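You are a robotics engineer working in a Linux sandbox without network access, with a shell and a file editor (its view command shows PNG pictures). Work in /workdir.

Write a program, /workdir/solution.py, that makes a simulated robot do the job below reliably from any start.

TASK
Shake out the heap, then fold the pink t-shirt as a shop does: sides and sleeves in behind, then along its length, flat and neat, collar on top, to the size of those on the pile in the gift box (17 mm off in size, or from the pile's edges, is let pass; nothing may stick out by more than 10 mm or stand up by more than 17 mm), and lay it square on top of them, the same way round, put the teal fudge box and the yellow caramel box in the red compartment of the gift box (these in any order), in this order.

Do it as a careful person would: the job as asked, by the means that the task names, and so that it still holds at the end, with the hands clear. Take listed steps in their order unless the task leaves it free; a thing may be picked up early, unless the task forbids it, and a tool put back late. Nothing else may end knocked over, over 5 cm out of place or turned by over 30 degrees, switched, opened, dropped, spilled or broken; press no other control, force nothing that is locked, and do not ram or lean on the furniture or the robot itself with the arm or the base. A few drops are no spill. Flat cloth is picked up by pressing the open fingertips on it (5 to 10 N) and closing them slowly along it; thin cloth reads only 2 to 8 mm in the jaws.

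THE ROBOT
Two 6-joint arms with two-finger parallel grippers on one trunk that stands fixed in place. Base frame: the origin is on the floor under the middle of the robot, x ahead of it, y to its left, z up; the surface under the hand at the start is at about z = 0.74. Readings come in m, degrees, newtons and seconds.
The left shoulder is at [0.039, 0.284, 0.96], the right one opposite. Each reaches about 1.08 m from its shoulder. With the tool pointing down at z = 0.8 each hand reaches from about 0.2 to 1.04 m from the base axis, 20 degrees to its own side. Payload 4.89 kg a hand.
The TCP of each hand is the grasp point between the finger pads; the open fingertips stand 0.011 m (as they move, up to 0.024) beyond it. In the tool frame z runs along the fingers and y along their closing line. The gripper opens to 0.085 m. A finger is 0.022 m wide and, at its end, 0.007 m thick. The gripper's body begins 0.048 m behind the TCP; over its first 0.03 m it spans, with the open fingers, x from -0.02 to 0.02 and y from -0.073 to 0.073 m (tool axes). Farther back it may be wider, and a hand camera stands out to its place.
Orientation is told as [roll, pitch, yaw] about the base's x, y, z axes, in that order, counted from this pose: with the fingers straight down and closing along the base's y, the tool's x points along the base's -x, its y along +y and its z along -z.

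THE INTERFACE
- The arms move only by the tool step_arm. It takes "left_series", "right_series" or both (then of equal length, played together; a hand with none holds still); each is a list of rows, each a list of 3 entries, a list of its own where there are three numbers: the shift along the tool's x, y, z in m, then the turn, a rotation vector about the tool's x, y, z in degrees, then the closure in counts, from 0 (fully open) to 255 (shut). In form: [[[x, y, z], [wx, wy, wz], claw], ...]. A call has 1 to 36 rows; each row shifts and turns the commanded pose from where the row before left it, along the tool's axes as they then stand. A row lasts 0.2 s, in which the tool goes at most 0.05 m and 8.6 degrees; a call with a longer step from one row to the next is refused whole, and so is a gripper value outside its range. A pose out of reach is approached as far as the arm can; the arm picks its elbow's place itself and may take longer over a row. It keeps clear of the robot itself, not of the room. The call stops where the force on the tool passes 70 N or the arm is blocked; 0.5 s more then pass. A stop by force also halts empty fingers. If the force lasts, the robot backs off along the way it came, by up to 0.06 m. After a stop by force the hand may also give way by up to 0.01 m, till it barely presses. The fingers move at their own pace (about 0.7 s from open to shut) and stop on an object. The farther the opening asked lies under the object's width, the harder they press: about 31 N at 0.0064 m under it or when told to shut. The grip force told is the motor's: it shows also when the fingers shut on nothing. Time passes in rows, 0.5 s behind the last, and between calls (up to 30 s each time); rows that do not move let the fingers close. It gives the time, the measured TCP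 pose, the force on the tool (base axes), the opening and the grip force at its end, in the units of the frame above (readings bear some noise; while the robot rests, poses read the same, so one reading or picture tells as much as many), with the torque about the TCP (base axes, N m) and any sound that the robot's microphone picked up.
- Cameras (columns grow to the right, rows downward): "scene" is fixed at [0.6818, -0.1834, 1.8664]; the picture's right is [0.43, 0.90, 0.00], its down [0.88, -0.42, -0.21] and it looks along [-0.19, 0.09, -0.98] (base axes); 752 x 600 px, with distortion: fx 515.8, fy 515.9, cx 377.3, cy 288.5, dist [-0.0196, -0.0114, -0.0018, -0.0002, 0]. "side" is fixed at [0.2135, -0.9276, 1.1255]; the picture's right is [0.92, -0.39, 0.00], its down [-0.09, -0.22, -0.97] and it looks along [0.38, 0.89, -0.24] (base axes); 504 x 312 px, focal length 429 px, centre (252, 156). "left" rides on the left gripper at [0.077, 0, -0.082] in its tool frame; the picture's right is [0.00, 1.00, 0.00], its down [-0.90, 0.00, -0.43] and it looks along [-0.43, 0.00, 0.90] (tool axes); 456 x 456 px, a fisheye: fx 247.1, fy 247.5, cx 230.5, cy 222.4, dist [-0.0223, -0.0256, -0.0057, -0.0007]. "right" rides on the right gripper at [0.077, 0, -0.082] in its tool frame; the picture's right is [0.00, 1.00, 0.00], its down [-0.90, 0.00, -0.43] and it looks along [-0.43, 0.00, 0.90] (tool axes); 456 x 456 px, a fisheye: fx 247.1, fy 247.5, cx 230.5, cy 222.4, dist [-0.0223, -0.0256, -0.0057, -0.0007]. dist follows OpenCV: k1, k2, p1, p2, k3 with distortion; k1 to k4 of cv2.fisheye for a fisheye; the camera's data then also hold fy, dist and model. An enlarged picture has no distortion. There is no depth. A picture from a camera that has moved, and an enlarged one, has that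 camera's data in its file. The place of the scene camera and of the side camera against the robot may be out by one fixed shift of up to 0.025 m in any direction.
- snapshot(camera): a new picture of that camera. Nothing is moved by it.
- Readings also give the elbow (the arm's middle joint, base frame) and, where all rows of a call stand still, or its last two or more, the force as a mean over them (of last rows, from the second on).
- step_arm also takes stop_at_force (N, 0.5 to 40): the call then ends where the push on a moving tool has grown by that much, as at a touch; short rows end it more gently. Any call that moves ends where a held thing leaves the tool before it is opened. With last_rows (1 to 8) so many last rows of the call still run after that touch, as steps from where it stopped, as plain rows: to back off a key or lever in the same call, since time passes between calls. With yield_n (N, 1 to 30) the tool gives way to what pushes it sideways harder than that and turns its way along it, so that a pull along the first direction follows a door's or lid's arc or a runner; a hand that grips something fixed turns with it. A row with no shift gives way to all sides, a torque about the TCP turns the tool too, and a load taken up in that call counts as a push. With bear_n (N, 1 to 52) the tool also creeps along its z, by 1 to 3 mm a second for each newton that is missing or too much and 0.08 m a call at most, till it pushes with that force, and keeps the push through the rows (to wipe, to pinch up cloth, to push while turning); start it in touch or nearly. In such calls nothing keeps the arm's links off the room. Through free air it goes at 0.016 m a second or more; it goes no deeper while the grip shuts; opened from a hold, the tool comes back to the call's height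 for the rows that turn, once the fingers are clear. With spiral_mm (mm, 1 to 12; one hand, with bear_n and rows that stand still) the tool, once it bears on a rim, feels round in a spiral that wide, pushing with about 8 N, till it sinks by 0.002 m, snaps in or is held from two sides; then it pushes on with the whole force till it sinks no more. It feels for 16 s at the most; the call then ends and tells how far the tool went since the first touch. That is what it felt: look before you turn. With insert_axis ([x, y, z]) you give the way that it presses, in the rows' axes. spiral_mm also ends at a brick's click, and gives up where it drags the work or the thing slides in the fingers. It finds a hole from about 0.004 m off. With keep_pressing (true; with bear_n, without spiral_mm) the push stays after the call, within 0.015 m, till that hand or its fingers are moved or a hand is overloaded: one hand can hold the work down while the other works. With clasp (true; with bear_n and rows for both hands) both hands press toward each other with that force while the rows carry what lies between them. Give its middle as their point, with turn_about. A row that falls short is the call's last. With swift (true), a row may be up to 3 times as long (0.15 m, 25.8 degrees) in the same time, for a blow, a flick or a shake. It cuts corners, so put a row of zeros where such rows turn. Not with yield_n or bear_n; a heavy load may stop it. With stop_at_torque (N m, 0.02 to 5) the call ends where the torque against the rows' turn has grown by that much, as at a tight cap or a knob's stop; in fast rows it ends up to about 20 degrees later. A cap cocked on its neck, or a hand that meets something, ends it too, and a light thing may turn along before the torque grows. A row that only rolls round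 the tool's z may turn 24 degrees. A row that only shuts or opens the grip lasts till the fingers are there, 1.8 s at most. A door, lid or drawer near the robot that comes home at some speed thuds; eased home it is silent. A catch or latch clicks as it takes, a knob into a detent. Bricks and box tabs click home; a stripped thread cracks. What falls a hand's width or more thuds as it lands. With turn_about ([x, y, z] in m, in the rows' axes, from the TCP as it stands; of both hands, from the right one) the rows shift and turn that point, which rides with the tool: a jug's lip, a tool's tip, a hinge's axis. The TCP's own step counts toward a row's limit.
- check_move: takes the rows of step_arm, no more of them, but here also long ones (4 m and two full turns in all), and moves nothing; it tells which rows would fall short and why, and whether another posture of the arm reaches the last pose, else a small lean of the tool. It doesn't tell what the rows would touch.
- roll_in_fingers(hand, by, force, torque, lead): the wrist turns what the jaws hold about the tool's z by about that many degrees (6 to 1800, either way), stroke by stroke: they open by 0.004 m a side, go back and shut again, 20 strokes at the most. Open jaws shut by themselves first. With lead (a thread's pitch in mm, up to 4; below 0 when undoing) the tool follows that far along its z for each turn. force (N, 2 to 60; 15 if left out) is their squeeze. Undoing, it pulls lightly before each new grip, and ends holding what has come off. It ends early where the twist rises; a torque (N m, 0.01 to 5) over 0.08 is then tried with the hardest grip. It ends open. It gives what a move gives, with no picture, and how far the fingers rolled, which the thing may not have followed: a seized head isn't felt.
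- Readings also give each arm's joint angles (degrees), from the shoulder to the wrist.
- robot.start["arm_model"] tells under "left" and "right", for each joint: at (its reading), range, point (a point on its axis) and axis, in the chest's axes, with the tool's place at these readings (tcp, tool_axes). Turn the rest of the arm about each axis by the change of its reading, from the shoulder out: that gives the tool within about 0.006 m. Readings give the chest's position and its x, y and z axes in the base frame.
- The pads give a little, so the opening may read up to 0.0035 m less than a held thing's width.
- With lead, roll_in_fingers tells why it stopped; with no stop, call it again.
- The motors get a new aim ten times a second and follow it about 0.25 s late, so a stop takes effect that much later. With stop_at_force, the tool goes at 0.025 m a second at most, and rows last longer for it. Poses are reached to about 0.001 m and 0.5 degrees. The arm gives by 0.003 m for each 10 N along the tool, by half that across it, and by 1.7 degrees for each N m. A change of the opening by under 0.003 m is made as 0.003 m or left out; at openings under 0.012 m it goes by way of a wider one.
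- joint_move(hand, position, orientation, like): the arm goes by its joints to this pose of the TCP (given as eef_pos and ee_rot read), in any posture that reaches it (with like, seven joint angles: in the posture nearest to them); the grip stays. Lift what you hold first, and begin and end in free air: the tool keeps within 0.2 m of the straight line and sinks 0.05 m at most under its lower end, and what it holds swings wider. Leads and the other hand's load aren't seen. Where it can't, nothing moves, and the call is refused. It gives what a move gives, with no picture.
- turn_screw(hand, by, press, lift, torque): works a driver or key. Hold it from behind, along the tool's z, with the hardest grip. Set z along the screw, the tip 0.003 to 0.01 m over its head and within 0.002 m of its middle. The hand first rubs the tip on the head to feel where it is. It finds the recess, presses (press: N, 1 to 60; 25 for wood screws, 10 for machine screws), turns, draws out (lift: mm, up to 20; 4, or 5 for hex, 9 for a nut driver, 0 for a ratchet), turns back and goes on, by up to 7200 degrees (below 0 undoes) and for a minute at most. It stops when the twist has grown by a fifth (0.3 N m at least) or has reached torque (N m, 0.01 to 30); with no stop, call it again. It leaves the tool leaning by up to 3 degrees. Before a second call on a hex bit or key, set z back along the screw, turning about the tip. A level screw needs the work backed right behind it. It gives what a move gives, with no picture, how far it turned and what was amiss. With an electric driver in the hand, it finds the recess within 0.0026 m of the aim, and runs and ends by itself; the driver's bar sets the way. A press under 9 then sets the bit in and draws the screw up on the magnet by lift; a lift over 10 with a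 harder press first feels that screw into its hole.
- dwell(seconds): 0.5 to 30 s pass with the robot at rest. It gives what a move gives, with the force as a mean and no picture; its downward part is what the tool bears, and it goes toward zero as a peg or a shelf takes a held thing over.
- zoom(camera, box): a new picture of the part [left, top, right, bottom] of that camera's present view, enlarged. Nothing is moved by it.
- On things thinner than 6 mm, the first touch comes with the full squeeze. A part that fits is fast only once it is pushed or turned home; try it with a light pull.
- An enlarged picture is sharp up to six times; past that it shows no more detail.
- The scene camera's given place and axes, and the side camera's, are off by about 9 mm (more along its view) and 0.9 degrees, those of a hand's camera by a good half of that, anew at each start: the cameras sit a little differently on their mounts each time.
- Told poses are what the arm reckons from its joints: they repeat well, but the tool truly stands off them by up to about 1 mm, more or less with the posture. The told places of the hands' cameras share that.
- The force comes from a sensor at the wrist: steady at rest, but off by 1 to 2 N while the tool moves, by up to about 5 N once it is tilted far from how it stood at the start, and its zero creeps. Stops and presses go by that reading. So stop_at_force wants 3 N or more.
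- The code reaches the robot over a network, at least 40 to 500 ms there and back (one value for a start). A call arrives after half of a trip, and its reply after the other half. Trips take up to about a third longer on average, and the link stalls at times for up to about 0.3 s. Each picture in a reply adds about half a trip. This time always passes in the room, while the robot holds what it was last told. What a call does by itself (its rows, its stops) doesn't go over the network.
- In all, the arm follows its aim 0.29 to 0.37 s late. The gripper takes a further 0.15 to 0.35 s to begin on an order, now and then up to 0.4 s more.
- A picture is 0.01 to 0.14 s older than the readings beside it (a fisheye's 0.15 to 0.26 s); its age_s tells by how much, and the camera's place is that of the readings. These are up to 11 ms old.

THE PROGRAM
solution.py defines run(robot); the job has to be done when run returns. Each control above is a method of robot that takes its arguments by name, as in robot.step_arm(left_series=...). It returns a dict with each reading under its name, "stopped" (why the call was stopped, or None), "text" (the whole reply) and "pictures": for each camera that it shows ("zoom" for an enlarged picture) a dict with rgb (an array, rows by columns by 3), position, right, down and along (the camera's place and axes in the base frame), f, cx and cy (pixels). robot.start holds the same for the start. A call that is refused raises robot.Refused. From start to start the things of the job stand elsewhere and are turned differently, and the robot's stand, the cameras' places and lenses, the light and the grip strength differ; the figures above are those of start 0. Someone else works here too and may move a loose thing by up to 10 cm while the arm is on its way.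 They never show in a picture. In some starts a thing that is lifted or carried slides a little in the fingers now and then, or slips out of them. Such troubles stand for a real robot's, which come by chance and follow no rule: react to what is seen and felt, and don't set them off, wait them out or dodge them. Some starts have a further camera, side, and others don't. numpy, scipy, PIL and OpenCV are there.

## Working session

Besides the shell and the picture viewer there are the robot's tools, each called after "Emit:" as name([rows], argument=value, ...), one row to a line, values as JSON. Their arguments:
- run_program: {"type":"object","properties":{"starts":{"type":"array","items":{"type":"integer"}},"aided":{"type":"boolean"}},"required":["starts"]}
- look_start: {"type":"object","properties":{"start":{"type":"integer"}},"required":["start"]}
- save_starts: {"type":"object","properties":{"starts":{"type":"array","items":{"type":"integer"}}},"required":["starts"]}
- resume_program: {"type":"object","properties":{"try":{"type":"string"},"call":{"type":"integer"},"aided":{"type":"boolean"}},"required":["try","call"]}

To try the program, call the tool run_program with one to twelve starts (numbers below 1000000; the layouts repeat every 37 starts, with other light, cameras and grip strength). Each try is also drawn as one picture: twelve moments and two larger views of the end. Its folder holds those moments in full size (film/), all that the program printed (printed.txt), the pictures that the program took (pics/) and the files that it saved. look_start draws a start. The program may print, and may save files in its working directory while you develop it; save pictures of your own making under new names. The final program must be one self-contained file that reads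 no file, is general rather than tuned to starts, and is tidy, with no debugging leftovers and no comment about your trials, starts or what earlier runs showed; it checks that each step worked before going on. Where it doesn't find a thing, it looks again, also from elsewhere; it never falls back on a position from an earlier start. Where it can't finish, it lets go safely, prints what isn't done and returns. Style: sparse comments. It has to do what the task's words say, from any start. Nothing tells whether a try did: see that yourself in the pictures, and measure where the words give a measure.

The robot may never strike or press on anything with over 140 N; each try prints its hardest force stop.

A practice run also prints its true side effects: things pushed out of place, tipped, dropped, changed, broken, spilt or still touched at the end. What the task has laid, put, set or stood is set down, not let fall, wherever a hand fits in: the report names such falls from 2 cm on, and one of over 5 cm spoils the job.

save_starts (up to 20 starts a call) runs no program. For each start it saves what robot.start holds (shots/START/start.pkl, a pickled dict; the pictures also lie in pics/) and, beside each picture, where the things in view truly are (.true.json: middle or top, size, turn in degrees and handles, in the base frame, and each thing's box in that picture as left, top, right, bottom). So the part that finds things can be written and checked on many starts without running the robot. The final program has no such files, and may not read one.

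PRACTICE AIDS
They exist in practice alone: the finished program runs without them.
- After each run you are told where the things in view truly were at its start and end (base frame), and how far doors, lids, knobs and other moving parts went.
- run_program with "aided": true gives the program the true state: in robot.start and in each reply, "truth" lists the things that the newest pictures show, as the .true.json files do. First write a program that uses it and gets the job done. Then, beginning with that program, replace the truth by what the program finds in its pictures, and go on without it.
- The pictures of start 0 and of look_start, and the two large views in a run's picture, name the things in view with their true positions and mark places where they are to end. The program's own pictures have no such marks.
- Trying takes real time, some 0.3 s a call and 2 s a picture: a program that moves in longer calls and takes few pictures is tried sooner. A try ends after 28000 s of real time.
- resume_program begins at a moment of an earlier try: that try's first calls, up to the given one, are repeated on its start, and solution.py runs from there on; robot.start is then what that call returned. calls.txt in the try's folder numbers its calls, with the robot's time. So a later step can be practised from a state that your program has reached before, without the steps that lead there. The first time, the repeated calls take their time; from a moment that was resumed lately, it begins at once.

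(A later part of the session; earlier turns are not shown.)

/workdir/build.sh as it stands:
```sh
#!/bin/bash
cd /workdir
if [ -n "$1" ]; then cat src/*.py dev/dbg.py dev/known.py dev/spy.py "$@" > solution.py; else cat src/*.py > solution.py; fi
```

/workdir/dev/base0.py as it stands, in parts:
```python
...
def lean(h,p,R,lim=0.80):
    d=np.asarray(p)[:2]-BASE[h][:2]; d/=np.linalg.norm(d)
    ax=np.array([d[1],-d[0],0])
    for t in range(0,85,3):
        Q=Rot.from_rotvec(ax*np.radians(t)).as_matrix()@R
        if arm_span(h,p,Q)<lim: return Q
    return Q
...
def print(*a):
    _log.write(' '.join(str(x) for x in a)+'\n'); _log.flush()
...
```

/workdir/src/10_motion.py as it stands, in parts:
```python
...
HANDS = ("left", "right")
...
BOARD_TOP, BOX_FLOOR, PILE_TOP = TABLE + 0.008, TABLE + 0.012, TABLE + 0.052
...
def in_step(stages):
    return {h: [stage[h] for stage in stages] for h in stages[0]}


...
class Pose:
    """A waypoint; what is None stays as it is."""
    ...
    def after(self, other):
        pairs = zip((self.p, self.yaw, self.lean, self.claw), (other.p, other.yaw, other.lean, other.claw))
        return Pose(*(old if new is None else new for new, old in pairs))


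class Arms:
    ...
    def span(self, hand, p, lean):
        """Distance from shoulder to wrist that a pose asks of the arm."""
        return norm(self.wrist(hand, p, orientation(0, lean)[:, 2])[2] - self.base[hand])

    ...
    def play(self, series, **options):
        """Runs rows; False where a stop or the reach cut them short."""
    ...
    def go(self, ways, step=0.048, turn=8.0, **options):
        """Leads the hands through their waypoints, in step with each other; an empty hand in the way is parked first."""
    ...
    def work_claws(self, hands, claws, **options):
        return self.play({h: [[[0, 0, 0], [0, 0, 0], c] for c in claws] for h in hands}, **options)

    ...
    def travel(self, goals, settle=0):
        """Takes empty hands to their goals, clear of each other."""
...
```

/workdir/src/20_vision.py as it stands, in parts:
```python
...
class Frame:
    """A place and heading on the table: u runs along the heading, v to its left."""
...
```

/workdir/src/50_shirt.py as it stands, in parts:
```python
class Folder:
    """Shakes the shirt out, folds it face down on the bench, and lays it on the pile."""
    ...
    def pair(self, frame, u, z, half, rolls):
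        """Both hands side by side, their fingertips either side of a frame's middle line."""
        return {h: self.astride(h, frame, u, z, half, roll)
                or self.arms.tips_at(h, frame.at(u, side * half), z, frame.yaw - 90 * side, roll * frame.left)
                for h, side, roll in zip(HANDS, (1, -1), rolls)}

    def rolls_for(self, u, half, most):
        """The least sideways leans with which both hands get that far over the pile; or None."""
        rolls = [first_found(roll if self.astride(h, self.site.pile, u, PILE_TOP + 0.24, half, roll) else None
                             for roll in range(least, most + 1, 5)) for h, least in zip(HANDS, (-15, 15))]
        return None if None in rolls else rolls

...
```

Emit:
run_program(starts=[224,261,232,269,237,274,222,223,225,227,230,234], aided=true)

```text
start 224: the program ran to its end; ended at 410 s after 170 calls; force stops 0; side effects: none; picture: runs/037_start224/film.png
truly, at the start (base frame, m): pink t-shirt middle [0.613, -0.433, 0.772], its own corners (two of the hem, then the upper outer ends) [[0.562, -0.493, 0.741], [0.606, -0.435, 0.741], [0.719, -0.466, 0.741], [0.52, -0.419, 0.741]], the middle of its top edge [0.688, -0.388, 0.745], 21% lying open; teal fudge box middle [0.905, 0.309, 0.76], turned -132.0 degrees; red compartment of the gift box top [0.923, 0.212, 0.752], turned -132.0 degrees; yellow caramel box middle [0.825, 0.22, 0.76], turned -132.0 degrees
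truly, at the end (base frame, m): pink t-shirt middle [1.033, 0.125, 0.808], its own corners (two of the hem, then the upper outer ends) [[1.014, 0.215, 0.8], [0.975, 0.138, 0.821], [0.938, 0.063, 0.778], [1.122, 0.204, 0.768]], the middle of its top edge [0.996, 0.135, 0.795], 30% lying open; teal fudge box middle [0.905, 0.309, 0.76], turned -132.0 degrees; red compartment of the gift box top [0.923, 0.213, 0.752], turned -132.0 degrees; yellow caramel box middle [0.825, 0.22, 0.76], turned -132.0 degrees; folded white t-shirt middle [1.043, 0.103, 0.783], turned -132.0 degrees; brown gift box middle [1.024, 0.122, 0.762], turned -132.0 degrees; present board middle [1.001, 0.143, 0.744], turned -132.0 degrees; folded red t-shirt middle [1.052, 0.099, 0.762], turned -132.0 degrees; red checked napkin middle [1.418, 0.296, 0.76], its own corners [[1.361, 0.387, 0.741], [1.347, 0.295, 0.741], [1.335, 0.268, 0.741], [1.547, 0.267, 0.741]], 26% lying open

start 261: the program ran to its end; ended at 409 s after 173 calls; force stops 0; side effects: none; picture: runs/037_start261/film.png
truly, at the start (base frame, m): pink t-shirt middle [0.613, -0.433, 0.772], its own corners (two of the hem, then the upper outer ends) [[0.562, -0.493, 0.741], [0.606, -0.435, 0.741], [0.719, -0.466, 0.741], [0.52, -0.419, 0.741]], the middle of its top edge [0.688, -0.388, 0.745], 21% lying open; teal fudge box middle [0.905, 0.309, 0.76], turned -132.0 degrees; red compartment of the gift box top [0.923, 0.212, 0.752], turned -132.0 degrees; yellow caramel box middle [0.825, 0.22, 0.76], turned -132.0 degrees
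truly, at the end (base frame, m): pink t-shirt middle [1.05, 0.105, 0.813], its own corners (two of the hem, then the upper outer ends) [[1.097, 0.166, 0.8], [0.972, 0.052, 0.798], [1.034, 0.035, 0.809], [1.118, 0.147, 0.802]], the middle of its top edge [1.039, 0.095, 0.795], 26% lying open; teal fudge box middle [0.905, 0.309, 0.76], turned -132.0 degrees; red compartment of the gift box top [0.923, 0.213, 0.752], turned -132.0 degrees; yellow caramel box middle [0.825, 0.22, 0.76], turned -132.0 degrees; folded white t-shirt middle [1.043, 0.103, 0.783], turned -132.0 degrees; brown gift box middle [1.024, 0.122, 0.762], turned -132.0 degrees; present board middle [1.001, 0.143, 0.744], turned -132.0 degrees; folded red t-shirt middle [1.052, 0.099, 0.762], turned -132.0 degrees; red checked napkin middle [1.418, 0.296, 0.76], its own corners [[1.361, 0.387, 0.741], [1.347, 0.295, 0.741], [1.335, 0.268, 0.741], [1.547, 0.267, 0.741]], 26% lying open

start 232: the program ran to its end; ended at 432 s after 170 calls; force stops 0; side effects: none; picture: runs/037_start232/film.png
truly, at the start (base frame, m): pink t-shirt middle [0.557, -0.312, 0.772], its own corners (two of the hem, then the upper outer ends) [[0.517, -0.381, 0.741], [0.55, -0.316, 0.741], [0.666, -0.326, 0.741], [0.462, -0.315, 0.741]], the middle of its top edge [0.622, -0.255, 0.745], 21% lying open; teal fudge box middle [0.841, 0.407, 0.76], turned 8.0 degrees; red compartment of the gift box top [0.848, 0.286, 0.752], turned -132.0 degrees; yellow caramel box middle [0.749, 0.293, 0.76], turned -132.0 degrees
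truly, at the end (base frame, m): pink t-shirt middle [0.976, 0.196, 0.809], its own corners (two of the hem, then the upper outer ends) [[0.963, 0.262, 0.808], [0.881, 0.146, 0.815], [0.956, 0.149, 0.801], [1.076, 0.275, 0.741]], the middle of its top edge [0.927, 0.209, 0.795], 25% lying open; teal fudge box middle [0.84, 0.407, 0.76], turned 8.0 degrees; red compartment of the gift box top [0.847, 0.286, 0.752], turned -132.0 degrees; yellow caramel box middle [0.749, 0.293, 0.76], turned -132.0 degrees; folded white t-shirt middle [0.965, 0.179, 0.783], turned -132.0 degrees; brown gift box middle [0.949, 0.196, 0.762], turned -132.0 degrees; folded red t-shirt middle [0.976, 0.173, 0.762], turned -132.0 degrees; present board middle [0.925, 0.217, 0.744], turned -132.0 degrees; red checked napkin middle [1.348, 0.367, 0.76], its own corners [[1.29, 0.458, 0.741], [1.276, 0.366, 0.741], [1.264, 0.339, 0.741], [1.476, 0.338, 0.741]], 26% lying open

start 269: the program ran to its end; ended at 382 s after 170 calls; force stops 0; side effects: none; picture: runs/037_start269/film.png
truly, at the start (base frame, m): pink t-shirt middle [0.557, -0.312, 0.772], its own corners (two of the hem, then the upper outer ends) [[0.517, -0.381, 0.741], [0.55, -0.316, 0.741], [0.666, -0.326, 0.741], [0.462, -0.315, 0.741]], the middle of its top edge [0.622, -0.255, 0.745], 21% lying open; teal fudge box middle [0.841, 0.407, 0.76], turned 8.0 degrees; red compartment of the gift box top [0.848, 0.286, 0.752], turned -132.0 degrees; yellow caramel box middle [0.749, 0.293, 0.76], turned -132.0 degrees
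truly, at the end (base frame, m): pink t-shirt middle [0.999, 0.157, 0.807], its own corners (two of the hem, then the upper outer ends) [[1.054, 0.146, 0.81], [0.955, 0.093, 0.804], [0.949, 0.063, 0.792], [1.092, 0.239, 0.751]], the middle of its top edge [1.005, 0.123, 0.795], 33% lying open; teal fudge box middle [0.84, 0.407, 0.76], turned 8.0 degrees; red compartment of the gift box top [0.847, 0.286, 0.752], turned -132.0 degrees; yellow caramel box middle [0.749, 0.293, 0.76], turned -132.0 degrees; folded white t-shirt middle [0.96, 0.185, 0.783], turned -134.0 degrees; brown gift box middle [0.949, 0.195, 0.762], turned -132.0 degrees; folded red t-shirt middle [0.976, 0.173, 0.762], turned -132.0 degrees; present board middle [0.925, 0.217, 0.744], turned -132.0 degrees; red checked napkin middle [1.348, 0.367, 0.76], its own corners [[1.29, 0.458, 0.741], [1.276, 0.366, 0.741], [1.264, 0.339, 0.741], [1.476, 0.338, 0.741]], 26% lying open

start 237: the program ran to its end; ended at 425 s after 179 calls; force stops 0; side effects: none; picture: runs/037_start237/film.png
truly, at the start (base frame, m): pink t-shirt middle [0.993, -0.367, 0.772], its own corners (two of the hem, then the upper outer ends) [[0.976, -0.445, 0.741], [0.988, -0.373, 0.741], [1.101, -0.346, 0.741], [0.904, -0.399, 0.741]], the middle of its top edge [1.038, -0.293, 0.745], 21% lying open; teal fudge box middle [0.626, 0.322, 0.76], turned -94.0 degrees; red compartment of the gift box top [0.7, 0.257, 0.752], turned -94.0 degrees; yellow caramel box middle [0.618, 0.202, 0.76], turned -94.0 degrees; folded white t-shirt middle [0.863, 0.246, 0.783], turned -93.0 degrees; present board middle [0.804, 0.251, 0.744], turned -94.0 degrees; brown gift box middle [0.836, 0.249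, 0.762], turned -94.0 degrees; folded red t-shirt middle [0.869, 0.243, 0.762], turned -94.0 degrees
truly, at the end (base frame, m): pink t-shirt middle [0.847, 0.242, 0.812], its own corners (two of the hem, then the upper outer ends) [[0.887, 0.281, 0.795], [0.886, 0.207, 0.795], [0.915, 0.161, 0.795], [0.86, 0.264, 0.804]], the middle of its top edge [0.939, 0.274, 0.795], 28% lying open; teal fudge box middle [0.626, 0.322, 0.76], turned -94.0 degrees; red compartment of the gift box top [0.699, 0.257, 0.752], turned -94.0 degrees; yellow caramel box middle [0.618, 0.202, 0.76], turned -94.0 degrees; folded white t-shirt middle [0.861, 0.246, 0.783], turned -93.0 degrees; brown gift box middle [0.835, 0.249, 0.762], turned -94.0 degrees; folded red t-shirt middle [0.868, 0.243, 0.762], turned -94.0 degrees; present board middle [0.803, 0.251, 0.744], turned -94.0 degrees; lollipop board middle [0.89, 0.02, 0.539], turned -90.0 degrees; green pastry mat middle [0.94, 0.36, 0.497], turned -90.0 degrees

start 274: the program ran to its end; ended at 447 s after 179 calls; force stops 0; side effects: none; picture: runs/037_start274/film.png
truly, at the start (base frame, m): pink t-shirt middle [0.993, -0.368, 0.772], its own corners (two of the hem, then the upper outer ends) [[0.976, -0.445, 0.741], [0.988, -0.373, 0.741], [1.101, -0.347, 0.741], [0.904, -0.4, 0.741]], the middle of its top edge [1.037, -0.293, 0.745], 21% lying open; teal fudge box middle [0.626, 0.322, 0.76], turned -94.0 degrees; red compartment of the gift box top [0.701, 0.257, 0.752], turned -94.0 degrees; yellow caramel box middle [0.618, 0.202, 0.76], turned -94.0 degrees; present board middle [0.804, 0.25, 0.744], turned -94.0 degrees; folded white t-shirt middle [0.863, 0.245, 0.783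], turned -93.0 degrees; brown gift box middle [0.836, 0.248, 0.762], turned -94.0 degrees; folded red t-shirt middle [0.869, 0.243, 0.762], turned -94.0 degrees
truly, at the end (base frame, m): pink t-shirt middle [0.873, 0.252, 0.808], its own corners (two of the hem, then the upper outer ends) [[0.919, 0.349, 0.765], [0.937, 0.228, 0.795], [0.93, 0.179, 0.794], [0.93, 0.234, 0.809]], the middle of its top edge [0.989, 0.276, 0.789], 30% lying open; teal fudge box middle [0.626, 0.322, 0.76], turned -94.0 degrees; red compartment of the gift box top [0.699, 0.257, 0.752], turned -94.0 degrees; yellow caramel box middle [0.618, 0.202, 0.76], turned -94.0 degrees; folded white t-shirt middle [0.861, 0.246, 0.783], turned -93.0 degrees; brown gift box middle [0.835, 0.248, 0.762], turned -94.0 degrees; folded red t-shirt middle [0.868, 0.243, 0.762], turned -94.0 degrees; present board middle [0.804, 0.25, 0.744], turned -94.0 degrees; lollipop board middle [0.89, 0.02, 0.539], turned -90.0 degrees

start 222: the program ran to its end; ended at 339 s after 124 calls; force stops 0; side effects: none; picture: runs/037_start222/film.png
truly, at the start (base frame, m): pink t-shirt middle [0.827, -0.43, 0.772], its own corners (two of the hem, then the upper outer ends) [[0.842, -0.508, 0.741], [0.825, -0.437, 0.741], [0.919, -0.368, 0.741], [0.758, -0.495, 0.741]], the middle of its top edge [0.839, -0.344, 0.745], 21% lying open; teal fudge box middle [0.43, 0.329, 0.76], turned -94.0 degrees; red compartment of the gift box top [0.505, 0.264, 0.752], turned -94.0 degrees; yellow caramel box middle [0.409, 0.198, 0.76], turned -90.0 degrees; folded white t-shirt middle [0.668, 0.252, 0.783], turned -93.0 degrees; brown gift box middle [0.641, 0.255, 0.762], turned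 -94.0 degrees; present board middle [0.608, 0.257, 0.744], turned -94.0 degrees; folded red t-shirt middle [0.674, 0.249, 0.762], turned -94.0 degrees
truly, at the end (base frame, m): pink t-shirt middle [0.668, 0.252, 0.805], its own corners (two of the hem, then the upper outer ends) [[0.765, 0.305, 0.802], [0.774, 0.17, 0.769], [0.74, 0.258, 0.813], [0.688, 0.211, 0.807]], the middle of its top edge [0.771, 0.262, 0.8], 29% lying open; teal fudge box middle [0.43, 0.329, 0.76], turned -94.0 degrees; red compartment of the gift box top [0.504, 0.264, 0.752], turned -94.0 degrees; yellow caramel box middle [0.409, 0.198, 0.76], turned -90.0 degrees; folded white t-shirt middle [0.666, 0.252, 0.783], turned -93.0 degrees; brown gift box middle [0.64, 0.255, 0.762], turned -94.0 degrees; folded red t-shirt middle [0.672, 0.249, 0.762], turned -94.0 degrees; present board middle [0.608, 0.257, 0.744], turned -94.0 degrees; red checked napkin middle [0.793, 0.663, 0.76], its own corners [[0.688, 0.686, 0.741], [0.743, 0.612, 0.741], [0.754, 0.583, 0.741], [0.905, 0.733, 0.741]], 26% lying open

start 223: the program ran to its end; ended at 307 s after 124 calls; force stops 0; side effects: none; picture: runs/037_start223/film.png
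truly, at the start (base frame, m): pink t-shirt middle [0.726, -0.335, 0.772], its own corners (two of the hem, then the upper outer ends) [[0.715, -0.414, 0.741], [0.722, -0.341, 0.741], [0.833, -0.307, 0.741], [0.64, -0.373, 0.741]], the middle of its top edge [0.766, -0.258, 0.745], 21% lying open; teal fudge box middle [0.318, 0.33, 0.76], turned -87.0 degrees; red compartment of the gift box top [0.399, 0.274, 0.752], turned -87.0 degrees; yellow caramel box middle [0.324, 0.21, 0.76], turned -87.0 degrees; folded white t-shirt middle [0.562, 0.281, 0.783], turned -87.0 degrees; folded red t-shirt middle [0.571, 0.285, 0.762], turned -87.0 degrees; brown gift box middle [0.535, 0.281, 0.762], turned -87.0 degrees; present board middle [0.503, 0.279, 0.744], turned -87.0 degrees
truly, at the end (base frame, m): pink t-shirt middle [0.56, 0.284, 0.806], its own corners (two of the hem, then the upper outer ends) [[0.661, 0.344, 0.801], [0.677, 0.245, 0.8], [0.594, 0.261, 0.802], [0.578, 0.245, 0.808]], the middle of its top edge [0.667, 0.29, 0.799], 26% lying open; teal fudge box middle [0.318, 0.33, 0.76], turned -87.0 degrees; red compartment of the gift box top [0.399, 0.274, 0.752], turned -87.0 degrees; yellow caramel box middle [0.324, 0.21, 0.76], turned -87.0 degrees; folded white t-shirt middle [0.561, 0.282, 0.783], turned -86.0 degrees; brown gift box middle [0.534, 0.281, 0.762], turned -87.0 degrees; folded red t-shirt middle [0.57, 0.285, 0.762], turned -87.0 degrees; present board middle [0.503, 0.279, 0.744], turned -87.0 degrees; red checked napkin middle [0.693, 0.713, 0.76], its own corners [[0.588, 0.736, 0.741], [0.643, 0.662, 0.741], [0.654, 0.633, 0.741], [0.805, 0.783, 0.741]], 26% lying open

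start 225: the program ran to its end; ended at 280 s after 124 calls; force stops 0; side effects: none; picture: runs/037_start225/film.png
truly, at the start (base frame, m): pink t-shirt middle [0.744, -0.4, 0.772], its own corners (two of the hem, then the upper outer ends) [[0.751, -0.479, 0.741], [0.74, -0.407, 0.741], [0.841, -0.347, 0.741], [0.669, -0.457, 0.741]], the middle of its top edge [0.764, -0.316, 0.745], 20% lying open; teal fudge box middle [0.373, 0.288, 0.76], turned -81.0 degrees; red compartment of the gift box top [0.46, 0.241, 0.752], turned -81.0 degrees; yellow caramel box middle [0.392, 0.17, 0.76], turned -81.0 degrees; folded white t-shirt middle [0.621, 0.267, 0.783], turned -80.0 degrees; folded red t-shirt middle [0.629, 0.274, 0.762], turned -81.0 degrees; brown gift box middle [0.594, 0.263, 0.762], turned -81.0 degrees; present board middle [0.562, 0.258, 0.744], turned -81.0 degrees
truly, at the end (base frame, m): pink t-shirt middle [0.631, 0.268, 0.804], its own corners (two of the hem, then the upper outer ends) [[0.708, 0.356, 0.8], [0.739, 0.167, 0.776], [0.697, 0.283, 0.799], [0.682, 0.226, 0.803]], the middle of its top edge [0.737, 0.295, 0.789], 30% lying open; teal fudge box middle [0.372, 0.288, 0.76], turned -81.0 degrees; red compartment of the gift box top [0.459, 0.241, 0.752], turned -81.0 degrees; yellow caramel box middle [0.392, 0.169, 0.76], turned -81.0 degrees; folded white t-shirt middle [0.62, 0.266, 0.783], turned -80.0 degrees; brown gift box middle [0.593, 0.263, 0.762], turned -81.0 degrees; folded red t-shirt middle [0.628, 0.274, 0.762], turned -81.0 degrees; present board middle [0.562, 0.258, 0.744], turned -81.0 degrees; red checked napkin middle [0.743, 0.663, 0.76], its own corners [[0.638, 0.687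, 0.741], [0.693, 0.612, 0.741], [0.704, 0.584, 0.741], [0.854, 0.733, 0.741]], 26% lying open

start 227: the program ran to its end; ended at 280 s after 124 calls; force stops 0; side effects: none; picture: runs/037_start227/film.png
truly, at the start (base frame, m): pink t-shirt middle [0.696, -0.32, 0.772], its own corners (two of the hem, then the upper outer ends) [[0.73, -0.391, 0.741], [0.695, -0.327, 0.741], [0.769, -0.237, 0.741], [0.646, -0.399, 0.741]], the middle of its top edge [0.686, -0.234, 0.745], 21% lying open; teal fudge box middle [0.335, 0.329, 0.76], turned -97.0 degrees; red compartment of the gift box top [0.406, 0.26, 0.752], turned -97.0 degrees; yellow caramel box middle [0.32, 0.254, 0.76], turned -177.0 degrees; folded white t-shirt middle [0.567, 0.239, 0.783], turned -97.0 degrees; folded red t-shirt middle [0.573, 0.233, 0.762], turned -98.0 degrees; brown gift box middle [0.541, 0.243, 0.762], turned -97.0 degrees; present board middle [0.508, 0.247, 0.744], turned -97.0 degrees
truly, at the end (base frame, m): pink t-shirt middle [0.573, 0.241, 0.806], its own corners (two of the hem, then the upper outer ends) [[0.674, 0.286, 0.801], [0.674, 0.185, 0.799], [0.603, 0.218, 0.806], [0.606, 0.184, 0.817]], the middle of its top edge [0.681, 0.227, 0.794], 26% lying open; teal fudge box middle [0.335, 0.33, 0.76], turned -97.0 degrees; red compartment of the gift box top [0.405, 0.26, 0.752], turned -97.0 degrees; yellow caramel box middle [0.32, 0.254, 0.76], turned -177.0 degrees; folded white t-shirt middle [0.566, 0.239, 0.783], turned -97.0 degrees; brown gift box middle [0.54, 0.244, 0.762], turned -97.0 degrees; folded red t-shirt middle [0.572, 0.233, 0.762], turned -97.0 degrees; present board middle [0.508, 0.248, 0.744],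 turned -97.0 degrees

start 230: the program ran to its end; ended at 286 s after 124 calls; force stops 0; side effects: none; picture: runs/037_start230/film.png
truly, at the start (base frame, m): pink t-shirt middle [0.854, -0.403, 0.772], its own corners (two of the hem, then the upper outer ends) [[0.889, -0.474, 0.741], [0.854, -0.41, 0.741], [0.926, -0.319, 0.741], [0.805, -0.483, 0.741]], the middle of its top edge [0.843, -0.317, 0.745], 20% lying open; teal fudge box middle [0.463, 0.277, 0.76], turned -88.0 degrees; red compartment of the gift box top [0.544, 0.219, 0.752], turned -88.0 degrees; yellow caramel box middle [0.467, 0.157, 0.76], turned -88.0 degrees; folded white t-shirt middle [0.707, 0.222, 0.783], turned -88.0 degrees; folded red t-shirt middle [0.715, 0.224, 0.762], turned -89.0 degrees; brown gift box middle [0.679, 0.223, 0.762], turned -88.0 degrees; present board middle [0.647, 0.222, 0.744], turned -88.0 degrees
truly, at the end (base frame, m): pink t-shirt middle [0.712, 0.22, 0.806], its own corners (two of the hem, then the upper outer ends) [[0.814, 0.272, 0.804], [0.829, 0.164, 0.804], [0.786, 0.232, 0.806], [0.739, 0.165, 0.808]], the middle of its top edge [0.816, 0.226, 0.805], 25% lying open; teal fudge box middle [0.463, 0.277, 0.76], turned -88.0 degrees; red compartment of the gift box top [0.543, 0.219, 0.752], turned -88.0 degrees; yellow caramel box middle [0.467, 0.157, 0.76], turned -88.0 degrees; folded white t-shirt middle [0.706, 0.222, 0.783], turned -88.0 degrees; brown gift box middle [0.679, 0.223, 0.762], turned -88.0 degrees; folded red t-shirt middle [0.715, 0.224, 0.762], turned -89.0 degrees; present board middle [0.647, 0.222, 0.744], turned -88.0 degrees; red checked napkin middle [0.843, 0.663, 0.76],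 its own corners [[0.738, 0.686, 0.741], [0.793, 0.612, 0.741], [0.804, 0.583, 0.741], [0.955, 0.733, 0.741]], 26% lying open

start 234: the program ran to its end; ended at 282 s after 124 calls; force stops 0; side effects: none; picture: runs/037_start234/film.png
truly, at the start (base frame, m): pink t-shirt middle [0.575, -0.413, 0.772], its own corners (two of the hem, then the upper outer ends) [[0.555, -0.49, 0.741], [0.57, -0.418, 0.741], [0.684, -0.397, 0.741], [0.485, -0.441, 0.741]], the middle of its top edge [0.623, -0.341, 0.745], 21% lying open; teal fudge box middle [0.27, 0.239, 0.76], turned -88.0 degrees; red compartment of the gift box top [0.351, 0.181, 0.752], turned -88.0 degrees; yellow caramel box middle [0.264, 0.135, 0.76], turned 62.0 degrees; folded white t-shirt middle [0.514, 0.185, 0.783], turned -88.0 degrees; folded red t-shirt middle [0.522, 0.186, 0.762], turned -89.0 degrees; brown gift box middle [0.487, 0.185, 0.762], turned -88.0 degrees; present board middle [0.454, 0.184, 0.744], turned -88.0 degrees
truly, at the end (base frame, m): pink t-shirt middle [0.52, 0.187, 0.807], its own corners (two of the hem, then the upper outer ends) [[0.594, 0.215, 0.8], [0.608, 0.104, 0.803], [0.574, 0.154, 0.804], [0.569, 0.183, 0.809]], the middle of its top edge [0.632, 0.199, 0.78], 28% lying open; teal fudge box middle [0.27, 0.239, 0.76], turned -88.0 degrees; red compartment of the gift box top [0.35, 0.181, 0.752], turned -88.0 degrees; yellow caramel box middle [0.264, 0.135, 0.76], turned 62.0 degrees; folded white t-shirt middle [0.513, 0.185, 0.783], turned -88.0 degrees; brown gift box middle [0.486, 0.185, 0.762], turned -88.0 degrees; folded red t-shirt middle [0.522, 0.186, 0.762], turned -89.0 degrees; present board middle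 [0.454, 0.184, 0.744], turned -88.0 degrees; red checked napkin middle [0.643, 0.613, 0.76], its own corners [[0.538, 0.637, 0.741], [0.593, 0.562, 0.741], [0.604, 0.534, 0.741], [0.754, 0.683, 0.741]], 26% lying open
```

```bash
cd /workdir; for n in 222 223 225 227 230 234; do echo $n; grep -E "^TRIAL.*laid" runs/037_start$n/log.txt | cut -c7- | tr -d '[],' | sed 's/laid |//' | head -9; done
```

```text
222
N5 hem 92 65 103 -86 9 -27 sh 9 50 14 -26 neck 93 16 7 top 0.836
N4 hem 90 70 101 -99 11 -30 sh 14 50 14 -27 neck 97 14 6 top 0.836
N2 hem 97 69 113 -97 11 -26 sh 21 51 15 -27 neck 100 15 13 top 0.835
N3 hem 99 66 112 -94 11 -28 sh 26 50 17 -27 neck 101 16 10 top 0.835
N0 hem 85 62 107 -92 7 -26 sh 25 46 14 -28 neck 95 16 2 top 0.836
N1 hem 99 65 106 -95 10 -31 sh 37 45 19 -29 neck 102 15 8 top 0.835
N6 hem 95 65 109 -104 10 -31 sh 36 44 17 -30 neck 102 15 7 top 0.836
N4 hem 94 66 102 -101 10 -32 sh 40 43 16 -30 neck 101 16 6 top 0.835
N5 hem 98 68 105 -88 13 -32 sh 47 40 18 -30 neck 103 17 7 top 0.836
223
N0 hem 71 53 79 -31 6 4 sh -15 -21 -6 -23 neck 90 7 1 top 0.835
N6 hem 91 63 106 -45 8 14 sh 4 -27 8 -28 neck 101 4 12 top 0.834
N1 hem 94 53 110 -48 13 7 sh 10 -26 8 -29 neck 97 6 6 top 0.835
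N2 hem 98 56 105 -40 8 13 sh 14 -26 8 -28 neck 101 8 8 top 0.835
N3 hem 100 58 111 -40 8 8 sh 16 -25 8 -29 neck 101 6 6 top 0.835
N5 hem 102 57 113 -42 8 6 sh 20 -26 9 -30 neck 103 6 8 top 0.833
N4 hem 93 57 105 -44 8 6 sh 18 -25 8 -30 neck 100 8 4 top 0.835
N6 hem 98 58 111 -44 8 8 sh 26 -23 10 -32 neck 102 9 5 top 0.834
N3 hem 102 61 114 -44 8 8 sh 28 -24 11 -35 neck 103 7 5 top 0.834
225
N6 hem 97 73 105 -69 7 8 sh 6 54 20 -58 neck 107 -4 2 top 0.834
N1 hem 99 72 107 -70 7 7 sh 13 52 27 -65 neck 109 -4 1 top 0.835
N2 hem 101 72 104 -62 8 9 sh 16 50 30 -65 neck 111 -5 1 top 0.834
N3 hem 102 73 109 -70 7 7 sh 21 48 34 -65 neck 113 -5 0 top 0.833
N4 hem 95 77 103 -73 8 8 sh 21 46 34 -64 neck 112 -3 1 top 0.834
N5 hem 102 76 110 -77 6 7 sh 35 42 39 -64 neck 115 -4 -1 top 0.833
N0 hem 96 76 106 -80 5 7 sh 35 37 41 -62 neck 114 -7 0 top 0.833
N2 hem 103 77 111 -77 7 6 sh 48 37 41 -60 neck 116 -1 -1 top 0.833
N3 hem 102 78 112 -77 7 7 sh 54 35 44 -59 neck 116 4 -2 top 0.833
227
N3 hem 101 60 105 -30 10 8 sh 0 -19 28 -41 neck 112 2 9 top 0.834
N5 hem 103 57 109 -38 8 6 sh 5 -26 31 -45 neck 112 -3 4 top 0.834
N4 hem 95 53 103 -44 7 7 sh 6 -29 29 -47 neck 109 -6 2 top 0.836
N0 hem 87 46 90 -41 4 6 sh 9 -29 33 -46 neck 107 -9 1 top 0.836
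N1 hem 101 51 108 -44 8 8 sh 23 -25 36 -47 neck 111 -7 5 top 0.835
N2 hem 101 52 111 -42 9 7 sh 25 -24 36 -47 neck 111 -6 3 top 0.836
N6 hem 99 52 110 -43 8 7 sh 26 -25 37 -48 neck 111 -4 2 top 0.834
N1 hem 105 55 111 -46 6 7 sh 31 -23 39 -49 neck 113 -4 5 top 0.835
N3 hem 101 59 111 -39 7 7 sh 30 -21 37 -48 neck 111 0 3 top 0.835
230
N1 hem 103 51 99 -39 5 10 sh 39 34 17 -58 neck 97 4 16 top 0.837
N4 hem 103 50 112 -36 11 13 sh 41 31 20 -60 neck 99 4 12 top 0.837
N5 hem 108 51 117 -32 10 11 sh 50 27 22 -61 neck 103 1 13 top 0.836
N0 hem 103 45 110 -28 7 5 sh 46 23 22 -62 neck 99 -1 7 top 0.836
N2 hem 111 46 118 -29 11 8 sh 53 24 22 -61 neck 106 -1 11 top 0.836
N3 hem 110 44 117 -30 11 9 sh 55 19 22 -62 neck 106 -4 12 top 0.835
N6 hem 106 46 116 -25 10 6 sh 56 17 26 -59 neck 106 2 11 top 0.836
N0 hem 103 39 112 -33 8 5 sh 54 10 23 -62 neck 103 -6 8 top 0.835
N1 hem 107 42 118 -30 8 7 sh 60 17 26 -58 neck 107 2 11 top 0.836
234
N3 hem 82 39 83 -74 8 15 sh 10 -51 57 17 neck 112 6 -1 top 0.836
N4 hem 79 42 63 -83 9 19 sh 18 -53 65 11 neck 111 9 0 top 0.836
N0 hem 48 32 43 -70 1 11 sh 7 -46 58 2 neck 117 7 -2 top 0.836
N5 hem 72 35 72 -82 6 14 sh 23 -45 60 -1 neck 118 9 -4 top 0.834
N1 hem 74 32 82 -87 15 18 sh 41 -43 57 -2 neck 118 13 -5 top 0.836
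N2 hem 82 34 92 -91 11 12 sh 43 -44 60 -6 neck 118 14 -6 top 0.836
N6 hem 84 37 92 -85 8 10 sh 53 -39 60 -9 neck 118 15 -7 top 0.836
N6 hem 86 36 91 -86 8 10 sh 57 -37 67 -7 neck 119 13 -8 top 0.835
N3 hem 87 38 96 -81 8 9 sh 59 -33 71 -4 neck 118 12 -8 top 0.836
```

```bash
cd /workdir && for n in 224 261 232 269 237 274; do echo $n $(grep ^FAR runs/037_start$n/log.txt); grep -E "^TRIAL.*laid" runs/037_start$n/log.txt | cut -c9- | tr -d '[],' | sed 's/laid |//; s/sh .* neck/neck/' | head -11; done
```

```text
224 FAR 0.004999999999999838 [15, 40]
f=0.005 0.22 0.035 2 st hem -52 77 -31 -57 0 1 neck 39 -2 1 top 0.844
f=0.005 0.28 0.035 1 st hem -50 111 -48 -64 -41 0 neck 20 11 1 top 0.849
f=0.005 0.22 0.035 1 st hem -71 108 -59 -67 -40 0 neck 8 17 1 top 0.854
f=0.005 0.16 0.035 1 st hem 97 88 59 -91 -15 10 neck 88 10 4 top 0.845
f=0.005 0.28 0.035 0 mid hem 70 94 72 -86 -21 10 neck 99 7 1 top 0.835
f=0.005 0.16 0.015 0 now hem -49 114 -70 -55 -40 0 neck 75 3 1 top 0.842
f=0.005 0.22 0.035 1 now hem -39 88 -30 -70 -20 0 neck 3 -4 2 top 0.858
f=0.005 0.22 0.035 0 st hem 64 88 60 -91 2 1 neck 92 -1 4 top 0.838
f=0.005 0.28 0.035 0 late hem 43 76 20 -96 3 -9 neck 73 -9 4 top 0.848
f=0.005 0.22 0.015 1 st hem 9 55 -24 -93 1 -11 neck 33 -18 4 top 0.86
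f=0.005 0.22 0.035 0 late hem 53 50 22 -92 1 -23 neck 89 -32 1 top 0.841
261 FAR 0.014999999999999847 [25, 40]
f=0.015 0.28 0.035 0 late hem 13 87 27 -37 4 1 neck 60 -7 2 top 0.848
f=0.015 0.22 0.035 1 st hem -63 91 -60 -32 -27 0 neck -17 10 1 top 0.85
f=0.015 0.28 0.035 0 mid hem 7 111 7 -52 -37 1 neck 58 2 1 top 0.844
f=0.015 0.28 0.035 1 st hem 16 97 33 -51 -41 1 neck 76 0 2 top 0.84
f=0.015 0.16 0.015 0 now hem 108 86 49 -65 -19 1 neck 101 -11 1 top 0.835
f=0.015 0.22 0.035 2 st hem -22 112 -54 -61 -26 0 neck 15 5 1 top 0.846
f=0.015 0.22 0.035 0 st hem 78 95 65 -78 -20 5 neck 96 -12 2 top 0.834
f=0.015 0.16 0.035 1 st hem -19 115 -24 -67 -41 1 neck 16 3 1 top 0.853
f=0.015 0.22 0.035 1 now hem -54 93 -31 -75 -37 1 neck 14 -4 1 top 0.857
f=0.015 0.22 0.035 0 late hem 62 97 41 -91 -10 6 neck 96 -18 1 top 0.838
f=0.015 0.22 0.015 1 st hem -1 98 11 -74 -12 10 neck 41 -14 1 top 0.853
232 FAR 0.11499999999999994 [25, 40]
f=0.115 0.22 0.035 1 st hem -54 80 27 -65 0 1 neck 86 -2 1 top 0.841
f=0.115 0.22 0.015 1 st hem -27 95 6 -92 -9 4 neck 106 0 1 top 0.834
f=0.115 0.16 0.035 1 st hem 51 121 7 -96 -39 -6 neck 114 0 0 top 0.833
f=0.115 0.28 0.035 0 mid hem 96 142 92 -121 -16 -26 neck 117 -6 -2 top 0.833
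f=0.115 0.28 0.035 0 late hem 94 142 64 -131 -20 4 neck 117 -6 -4 top 0.834
f=0.115 0.28 0.035 1 st hem 97 104 69 -118 -37 -25 neck 123 1 -5 top 0.833
f=0.115 0.22 0.035 1 now hem 37 95 44 -98 -37 -16 neck 123 7 -10 top 0.84
f=0.115 0.16 0.015 0 now hem 109 106 88 -108 -40 -40 neck 127 -4 -8 top 0.832
f=0.115 0.22 0.035 2 st hem 52 105 35 -102 -40 -39 neck 86 -3 2 top 0.841
f=0.115 0.22 0.035 0 st hem 109 117 101 -103 -33 -35 neck 135 0 -7 top 0.83
f=0.115 0.22 0.035 0 late hem 121 30 103 -104 -2 -39 neck 149 -16 -9 top 0.83
269 FAR 0.11499999999999994 [20, 40]
f=0.115 0.22 0.035 1 st hem 81 108 39 -95 -24 -15 neck 99 2 1 top 0.837
f=0.115 0.16 0.015 0 now hem 97 120 96 -100 -29 -14 neck 119 -8 -5 top 0.832
f=0.115 0.22 0.035 1 now hem 59 139 50 -91 -27 0 neck 120 -3 -6 top 0.831
f=0.115 0.22 0.035 2 st hem 85 107 21 -96 -34 0 neck 112 -6 2 top 0.83
f=0.115 0.22 0.035 0 late hem 98 97 105 -93 -7 -22 neck 121 -6 -13 top 0.834
f=0.115 0.22 0.015 1 st hem 58 95 103 -88 -7 -15 neck 124 -7 -13 top 0.832
f=0.115 0.28 0.035 0 mid hem 107 52 106 -110 1 -17 neck 128 -21 -15 top 0.829
f=0.115 0.28 0.035 0 late hem 98 43 101 -93 1 -27 neck 134 -24 -16 top 0.828
f=0.115 0.28 0.035 1 st hem 85 34 78 -97 9 -1 neck 143 -33 -17 top 0.828
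f=0.115 0.22 0.035 0 st hem 109 31 101 -60 14 9 neck 166 -37 17 top 0.837
f=0.115 0.16 0.035 1 st hem 97 20 102 -65 21 4 neck 171 -38 21 top 0.84
237 FAR 0.09499999999999992 [-15, 30]
f=0.095 0.28 0.035 0 late hem 66 37 62 -52 4 9 neck 87 -8 1 top 0.846
f=0.095 0.22 0.015 1 st hem 10 25 -49 -55 2 3 neck 56 -6 1 top 0.854
f=0.095 0.22 0.035 1 st hem 38 33 44 -83 5 1 neck 67 -11 2 top 0.851
f=0.095 0.16 0.015 0 now hem 103 50 81 -120 6 -13 neck 108 11 11 top 0.836
f=0.095 0.22 0.035 0 late hem 70 40 52 -109 4 -34 neck 104 7 1 top 0.836
f=0.095 0.22 0.035 1 now hem 64 33 31 -113 2 -38 neck 75 -3 1 top 0.844
f=0.095 0.28 0.035 0 mid hem 70 40 62 -101 7 -40 neck 106 18 1 top 0.836
f=0.095 0.28 0.035 1 st hem 16 34 -2 -135 10 -31 neck 84 4 1 top 0.838
f=0.095 0.16 0.035 1 st hem 84 36 55 -107 5 -34 neck 108 16 1 top 0.835
f=0.095 0.22 0.035 2 st hem 66 29 44 -112 12 -19 neck 103 8 1 top 0.836
f=0.095 0.22 0.035 0 st hem 78 48 69 -105 16 -31 neck 111 25 4 top 0.836
274 FAR 0.09499999999999992 [-15, 30]
f=0.095 0.22 0.035 2 st hem 76 95 47 -103 4 -25 neck 104 -16 1 top 0.833
f=0.095 0.28 0.035 0 late hem 79 107 71 -97 2 -15 neck 113 -10 1 top 0.833
f=0.095 0.22 0.035 1 now hem 57 121 28 -95 -24 -17 neck 101 -11 1 top 0.834
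f=0.095 0.28 0.035 0 mid hem 76 116 83 -105 -18 -9 neck 114 -9 0 top 0.834
f=0.095 0.22 0.015 1 st hem 24 116 40 -91 5 0 neck 107 -9 1 top 0.837
f=0.095 0.16 0.035 1 st hem 95 117 103 -82 -25 -10 neck 119 -4 -1 top 0.834
f=0.095 0.22 0.035 1 st hem 67 121 9 -82 -40 1 neck 104 -1 1 top 0.838
f=0.095 0.16 0.015 0 now hem 101 121 28 -73 -15 4 neck 123 10 -1 top 0.834
f=0.095 0.22 0.035 0 late hem 98 116 116 -50 -31 -5 neck 123 2 -5 top 0.833
f=0.095 0.28 0.035 1 st hem 71 119 46 -58 -40 3 neck 107 11 11 top 0.836
f=0.095 0.22 0.035 0 st hem 88 121 112 -42 -14 1 neck 125 16 -4 top 0.833
```

```bash
cd /workdir && for n in 224 261 232 237; do echo $n; python3 - <<E
import re
L=open('runs/037_start$n/log.txt').read().split('\n'); t=0;w=0;k=0
for i,l in enumerate(L):
    m=re.match(r'\[(\d+)\] (\w+) n=(\d+).*wall (\d+) t=([\d.]+)',l)
    if m: dt=float(m[5])-t; t=float(m[5]); n=int(m[3]); dw=int(m[4])-w; w=int(m[4]); notes=[]
    if l.startswith('     >'): notes.append(l[6:150])
    if l.startswith('TRIAL') and 'swung' in l:
        k+=1
        if k<7: print(' n',n,'extra %.2f'%(dt-0.2*n),'wall',dw,re.sub(r'[\[\],]','',l[8:]).split('sh')[0],l.split('neck')[1],notes)
    if l.startswith('FAR'): print('wall at FAR',w,'t',t)
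print('end',w,t)
E
done; grep -E "^TRIAL.*hang" runs/037_start22[357]/log.txt | cut -d: -f2 | tr -d '[],' | awk 'NR%7==1'
```

```text
224
wall at FAR 938 t 183.5
 n 11 extra 1.10 wall 47 f=0.005 0.22 0.035 2 st swung |hem -52 77 -31 -57 1 1   [36, 7] 1 top 0.853 []
 n 10 extra 1.70 wall 61 f=0.005 0.28 0.035 1 st swung |hem -49 110 -47 -63 -41 1   [20, 12] 1 top 0.857 []
 n 10 extra 2.00 wall 70 f=0.005 0.22 0.035 1 st swung |hem -71 108 -51 -67 -40 0   [8, 19] 1 top 0.864 []
 n 8 extra 1.30 wall 45 f=0.005 0.16 0.035 1 st swung |hem 97 87 61 -90 -16 10   [94, 14] 4 top 0.858 []
 n 8 extra 1.50 wall 39 f=0.005 0.28 0.035 0 mid swung |hem 68 94 73 -84 -19 10   [103, 9] 1 top 0.856 []
 n 6 extra 1.00 wall 30 f=0.005 0.16 0.015 0 now swung |hem -49 114 -70 -55 -40 1   [75, 3] 1 top 0.849 []
end 3305 409.9
261
wall at FAR 895 t 175.3
 n 9 extra 1.80 wall 52 f=0.015 0.28 0.035 0 late swung |hem 17 85 28 -35 3 1   [60, -1] 1 top 0.855 []
 n 10 extra 1.10 wall 50 f=0.015 0.22 0.035 1 st swung |hem -62 90 -58 -33 -26 1   [-16, 11] 1 top 0.853 []
 n 8 extra 1.70 wall 44 f=0.015 0.28 0.035 0 mid swung |hem 6 111 7 -52 -36 0   [56, 7] 1 top 0.853 []
 n 10 extra 1.40 wall 46 f=0.015 0.28 0.035 1 st swung |hem 16 97 33 -51 -41 1   [77, 0] 2 top 0.853 []
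 n 8 extra 1.10 wall 39 f=0.015 0.16 0.015 0 now swung |hem 107 87 49 -64 -19 1   [108, -11] 1 top 0.851 []
 n 11 extra 1.30 wall 44 f=0.015 0.22 0.035 2 st swung |hem -23 111 -43 -62 -26 1   [14, 7] 1 top 0.855 []
end 3367 408.6
232
wall at FAR 1072 t 192.5
 n 10 extra 1.20 wall 51 f=0.115 0.22 0.035 1 st swung |hem 59 79 63 -67 1 1   [91, 10] 1 top 0.852 []
 n 10 extra 1.30 wall 51 f=0.115 0.22 0.015 1 st swung |hem 68 97 97 -80 -4 -5   [117, 10] -10 top 0.852 []
 n 10 extra 1.50 wall 53 f=0.115 0.16 0.035 1 st swung |hem 88 121 73 -98 -29 -2   [120, 25] -29 top 0.852 []
 n 8 extra 1.70 wall 44 f=0.115 0.28 0.035 0 mid swung |hem 142 131 100 -85 -31 -41   [209, 14] -52 top 0.852 []
 n 9 extra 1.70 wall 46 f=0.115 0.28 0.035 0 late swung |hem 120 129 134 -123 -26 -15   [209, 12] -52 top 0.853 []
 n 10 extra 1.90 wall 48 f=0.115 0.28 0.035 1 st swung |hem 88 112 100 -117 -41 -41   [170, 4] -50 top 0.852 []
end 3443 431.7
237
wall at FAR 1032 t 197.9
 n 9 extra 1.00 wall 50 f=0.095 0.28 0.035 0 late swung |hem 70 31 67 -49 1 1   [106, -15] 1 top 0.859 []
 n 10 extra 1.00 wall 49 f=0.095 0.22 0.015 1 st swung |hem 27 24 31 -58 1 1   [58, -19] 1 top 0.86 []
 n 10 extra 1.30 wall 46 f=0.095 0.22 0.035 1 st swung |hem 48 30 48 -81 1 1   [72, -21] 1 top 0.859 []
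 n 6 extra 1.80 wall 44 f=0.095 0.16 0.015 0 now swung |hem 167 51 144 -111 -36 -17   [176, 12] -38 top 0.858 []
 n 9 extra 1.40 wall 43 f=0.095 0.22 0.035 0 late swung |hem 84 35 66 -105 2 -39   [130, -5] -12 top 0.862 []
 n 9 extra 1.40 wall 42 f=0.095 0.22 0.035 1 now swung |hem 67 34 30 -117 1 -32   [76, -12] 1 top 0.861 []
end 3462 424.5
TRIAL N0 hang |hem 126 44 126 -40 38 28 sh 121 -26 136 -26 neck 149 -3 36 top 1.04
TRIAL N6 hang |hem 191 45 189 -49 36 24 sh 178 -31 194 -37 neck 211 -5 34 top 1.038
TRIAL N6 hang |hem 176 60 178 -60 37 32 sh 188 45 195 -64 neck 217 -16 33 top 1.039
TRIAL N2 hang |hem 173 65 178 -81 36 27 sh 166 29 187 -68 neck 197 -12 29 top 1.039
TRIAL N3 hang |hem 177 44 166 -49 36 38 sh 176 -24 196 -48 neck 203 -10 27 top 1.042
TRIAL N1 hang |hem 145 45 137 -48 36 27 sh 134 -25 152 -52 neck 169 -11 26 top 1.041
```

```bash
cd /workdir && cat > dev/timing.py <<'E'
import types
def main(robot):
    A=Arms(robot); F=Folder.__new__(Folder); F.arms=A
    pile=Frame((1.0429,0.1048),-41.8,.229,.189); F.site=types.SimpleNamespace(pile=pile); half=.064; hanging=.199
    def null():
        A.work_claws(HANDS,[0]); return A.now['time']
    for far in (0.005,-0.015):
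        rolls=F.rolls_for(0.005,half,45)
        def holding(way): return [F.pair(pile,u,PILE_TOP+h,half,rolls) for u,h in way]
        top=holding([(far,hanging+.035)])[0]
        def fixed(way): return [{h:Pose(top[h].p+np.append(du*pile.along,dz-.035),top[h].yaw,top[h].lean) for h in HANDS} for du,dz in way]
        A.travel({h:top[h].after(Pose(claw=0)) for h in HANDS})
        print('far',far,rolls,{h:(top[h].lean.round(),round(A.span(h,top[h].p,top[h].lean),3)) for h in HANDS})
        for name,mk in (('adapt',lambda w: holding([(far+du,hanging+dz) for du,dz in w])),('fixed',fixed)):
            for b in (0.12,0.16,0.22):
                w=[(-b/2,.035),(-b,.035),(-b/2,.035),(0,.015),(-.04,-.115)]
                for k in (4,5):
                    A.go(in_step([top]))
                    rows=A.rows(in_step(mk(w[:k])),0.148,25.0); t0=null(); t1=null()
                    ok=A.play(rows,swift=True); n=len(rows['left'])
                    print(name,b,k,'n',n,'base %.2f'%(t1-t0),'extra %.2f'%(A.now['time']-t1-(t1-t0)-0.2*(n-1)),ok)
E
./build.sh dev/timing.py
```

```text
(no output)
```

Emit:
run_program(starts=[2], aided=true)

```text
start 2: the program ran to its end; ended at 152 s after 98 calls; force stops 0; side effects: none; picture: runs/038_start2/film.png
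truly, at the start (base frame, m): pink t-shirt middle [0.613, -0.433, 0.772], its own corners (two of the hem, then the upper outer ends) [[0.562, -0.493, 0.741], [0.606, -0.435, 0.741], [0.719, -0.466, 0.741], [0.52, -0.419, 0.741]], the middle of its top edge [0.688, -0.388, 0.745], 21% lying open; teal fudge box middle [0.905, 0.309, 0.76], turned -132.0 degrees; red compartment of the gift box top [0.923, 0.212, 0.752], turned -132.0 degrees; yellow caramel box middle [0.825, 0.22, 0.76], turned -132.0 degrees
truly, at the end (base frame, m): pink t-shirt middle [0.613, -0.433, 0.772], its own corners (two of the hem, then the upper outer ends) [[0.562, -0.493, 0.741], [0.606, -0.435, 0.741], [0.719, -0.466, 0.741], [0.52, -0.419, 0.741]], the middle of its top edge [0.688, -0.388, 0.745], 21% lying open; teal fudge box middle [0.905, 0.309, 0.76], turned -132.0 degrees; red compartment of the gift box top [0.923, 0.212, 0.752], turned -132.0 degrees; yellow caramel box middle [0.825, 0.22, 0.76], turned -132.0 degrees; folded white t-shirt middle [1.044, 0.103, 0.783], turned -131.0 degrees; brown gift box middle [1.025, 0.122, 0.762], turned -132.0 degrees; present board middle [1.001, 0.143, 0.744], turned -132.0 degrees; folded red t-shirt middle [1.053, 0.099, 0.762], turned -132.0 degrees; red checked napkin middle [1.418, 0.296, 0.76], its own corners [[1.361, 0.387, 0.741], [1.347, 0.295, 0.741], [1.335, 0.268, 0.741], [1.547, 0.267, 0.741]], 26% lying open
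far 0.005 [15, 40] {'left': (array([ 48., -20.]), 0.801), 'right': (array([46., 14.]), 0.803)}
adapt 0.12 4 n 4 base 1.00 extra 0.10 True
adapt 0.12 5 n 5 base 1.00 extra 0.20 True
adapt 0.16 4 n 4 base 1.10 extra 0.30 True
adapt 0.16 5 n 5 base 1.10 extra -0.10 True
adapt 0.22 4 n 6 base 1.00 extra 0.90 True
adapt 0.22 5 n 7 base 1.00 extra 0.90 True
fixed 0.12 4 n 4 base 1.00 extra 1.00 True
fixed 0.12 5 n 5 base 1.00 extra 0.20 True
fixed 0.16 4 n 4 base 1.00 extra 0.60 True
fixed 0.16 5 n 5 base 1.00 extra 1.20 True
fixed 0.22 4 n 4 base 1.00 extra 1.30 True
fixed 0.22 5 n 5 base 1.00 extra 0.60 True
far -0.015 [15, 40] {'left': (array([ 44., -17.]), 0.795), 'right': (array([43., 17.]), 0.801)}
adapt 0.12 4 n 4 base 1.00 extra 0.20 True
adapt 0.12 5 n 5 base 1.00 extra 1.00 True
adapt 0.16 4 n 4 base 1.00 extra 0.10 True
adapt 0.16 5 n 5 base 1.00 extra 0.90 True
adapt 0.22 4 n 5 base 1.00 extra 0.10 True
adapt 0.22 5 n 6 base 1.00 extra 0.30 True
fixed 0.12 4 n 4 base 1.10 extra 0.00 True
fixed 0.12 5 n 5 base 1.00 extra 1.00 True
fixed 0.16 4 n 4 base 1.10 extra 0.50 True
fixed 0.16 5 n 5 base 1.10 extra -0.00 True
fixed 0.22 4 n 4 base 1.10 extra 1.10 True
fixed 0.22 5 n 5 base 1.00 extra 0.40 True
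```

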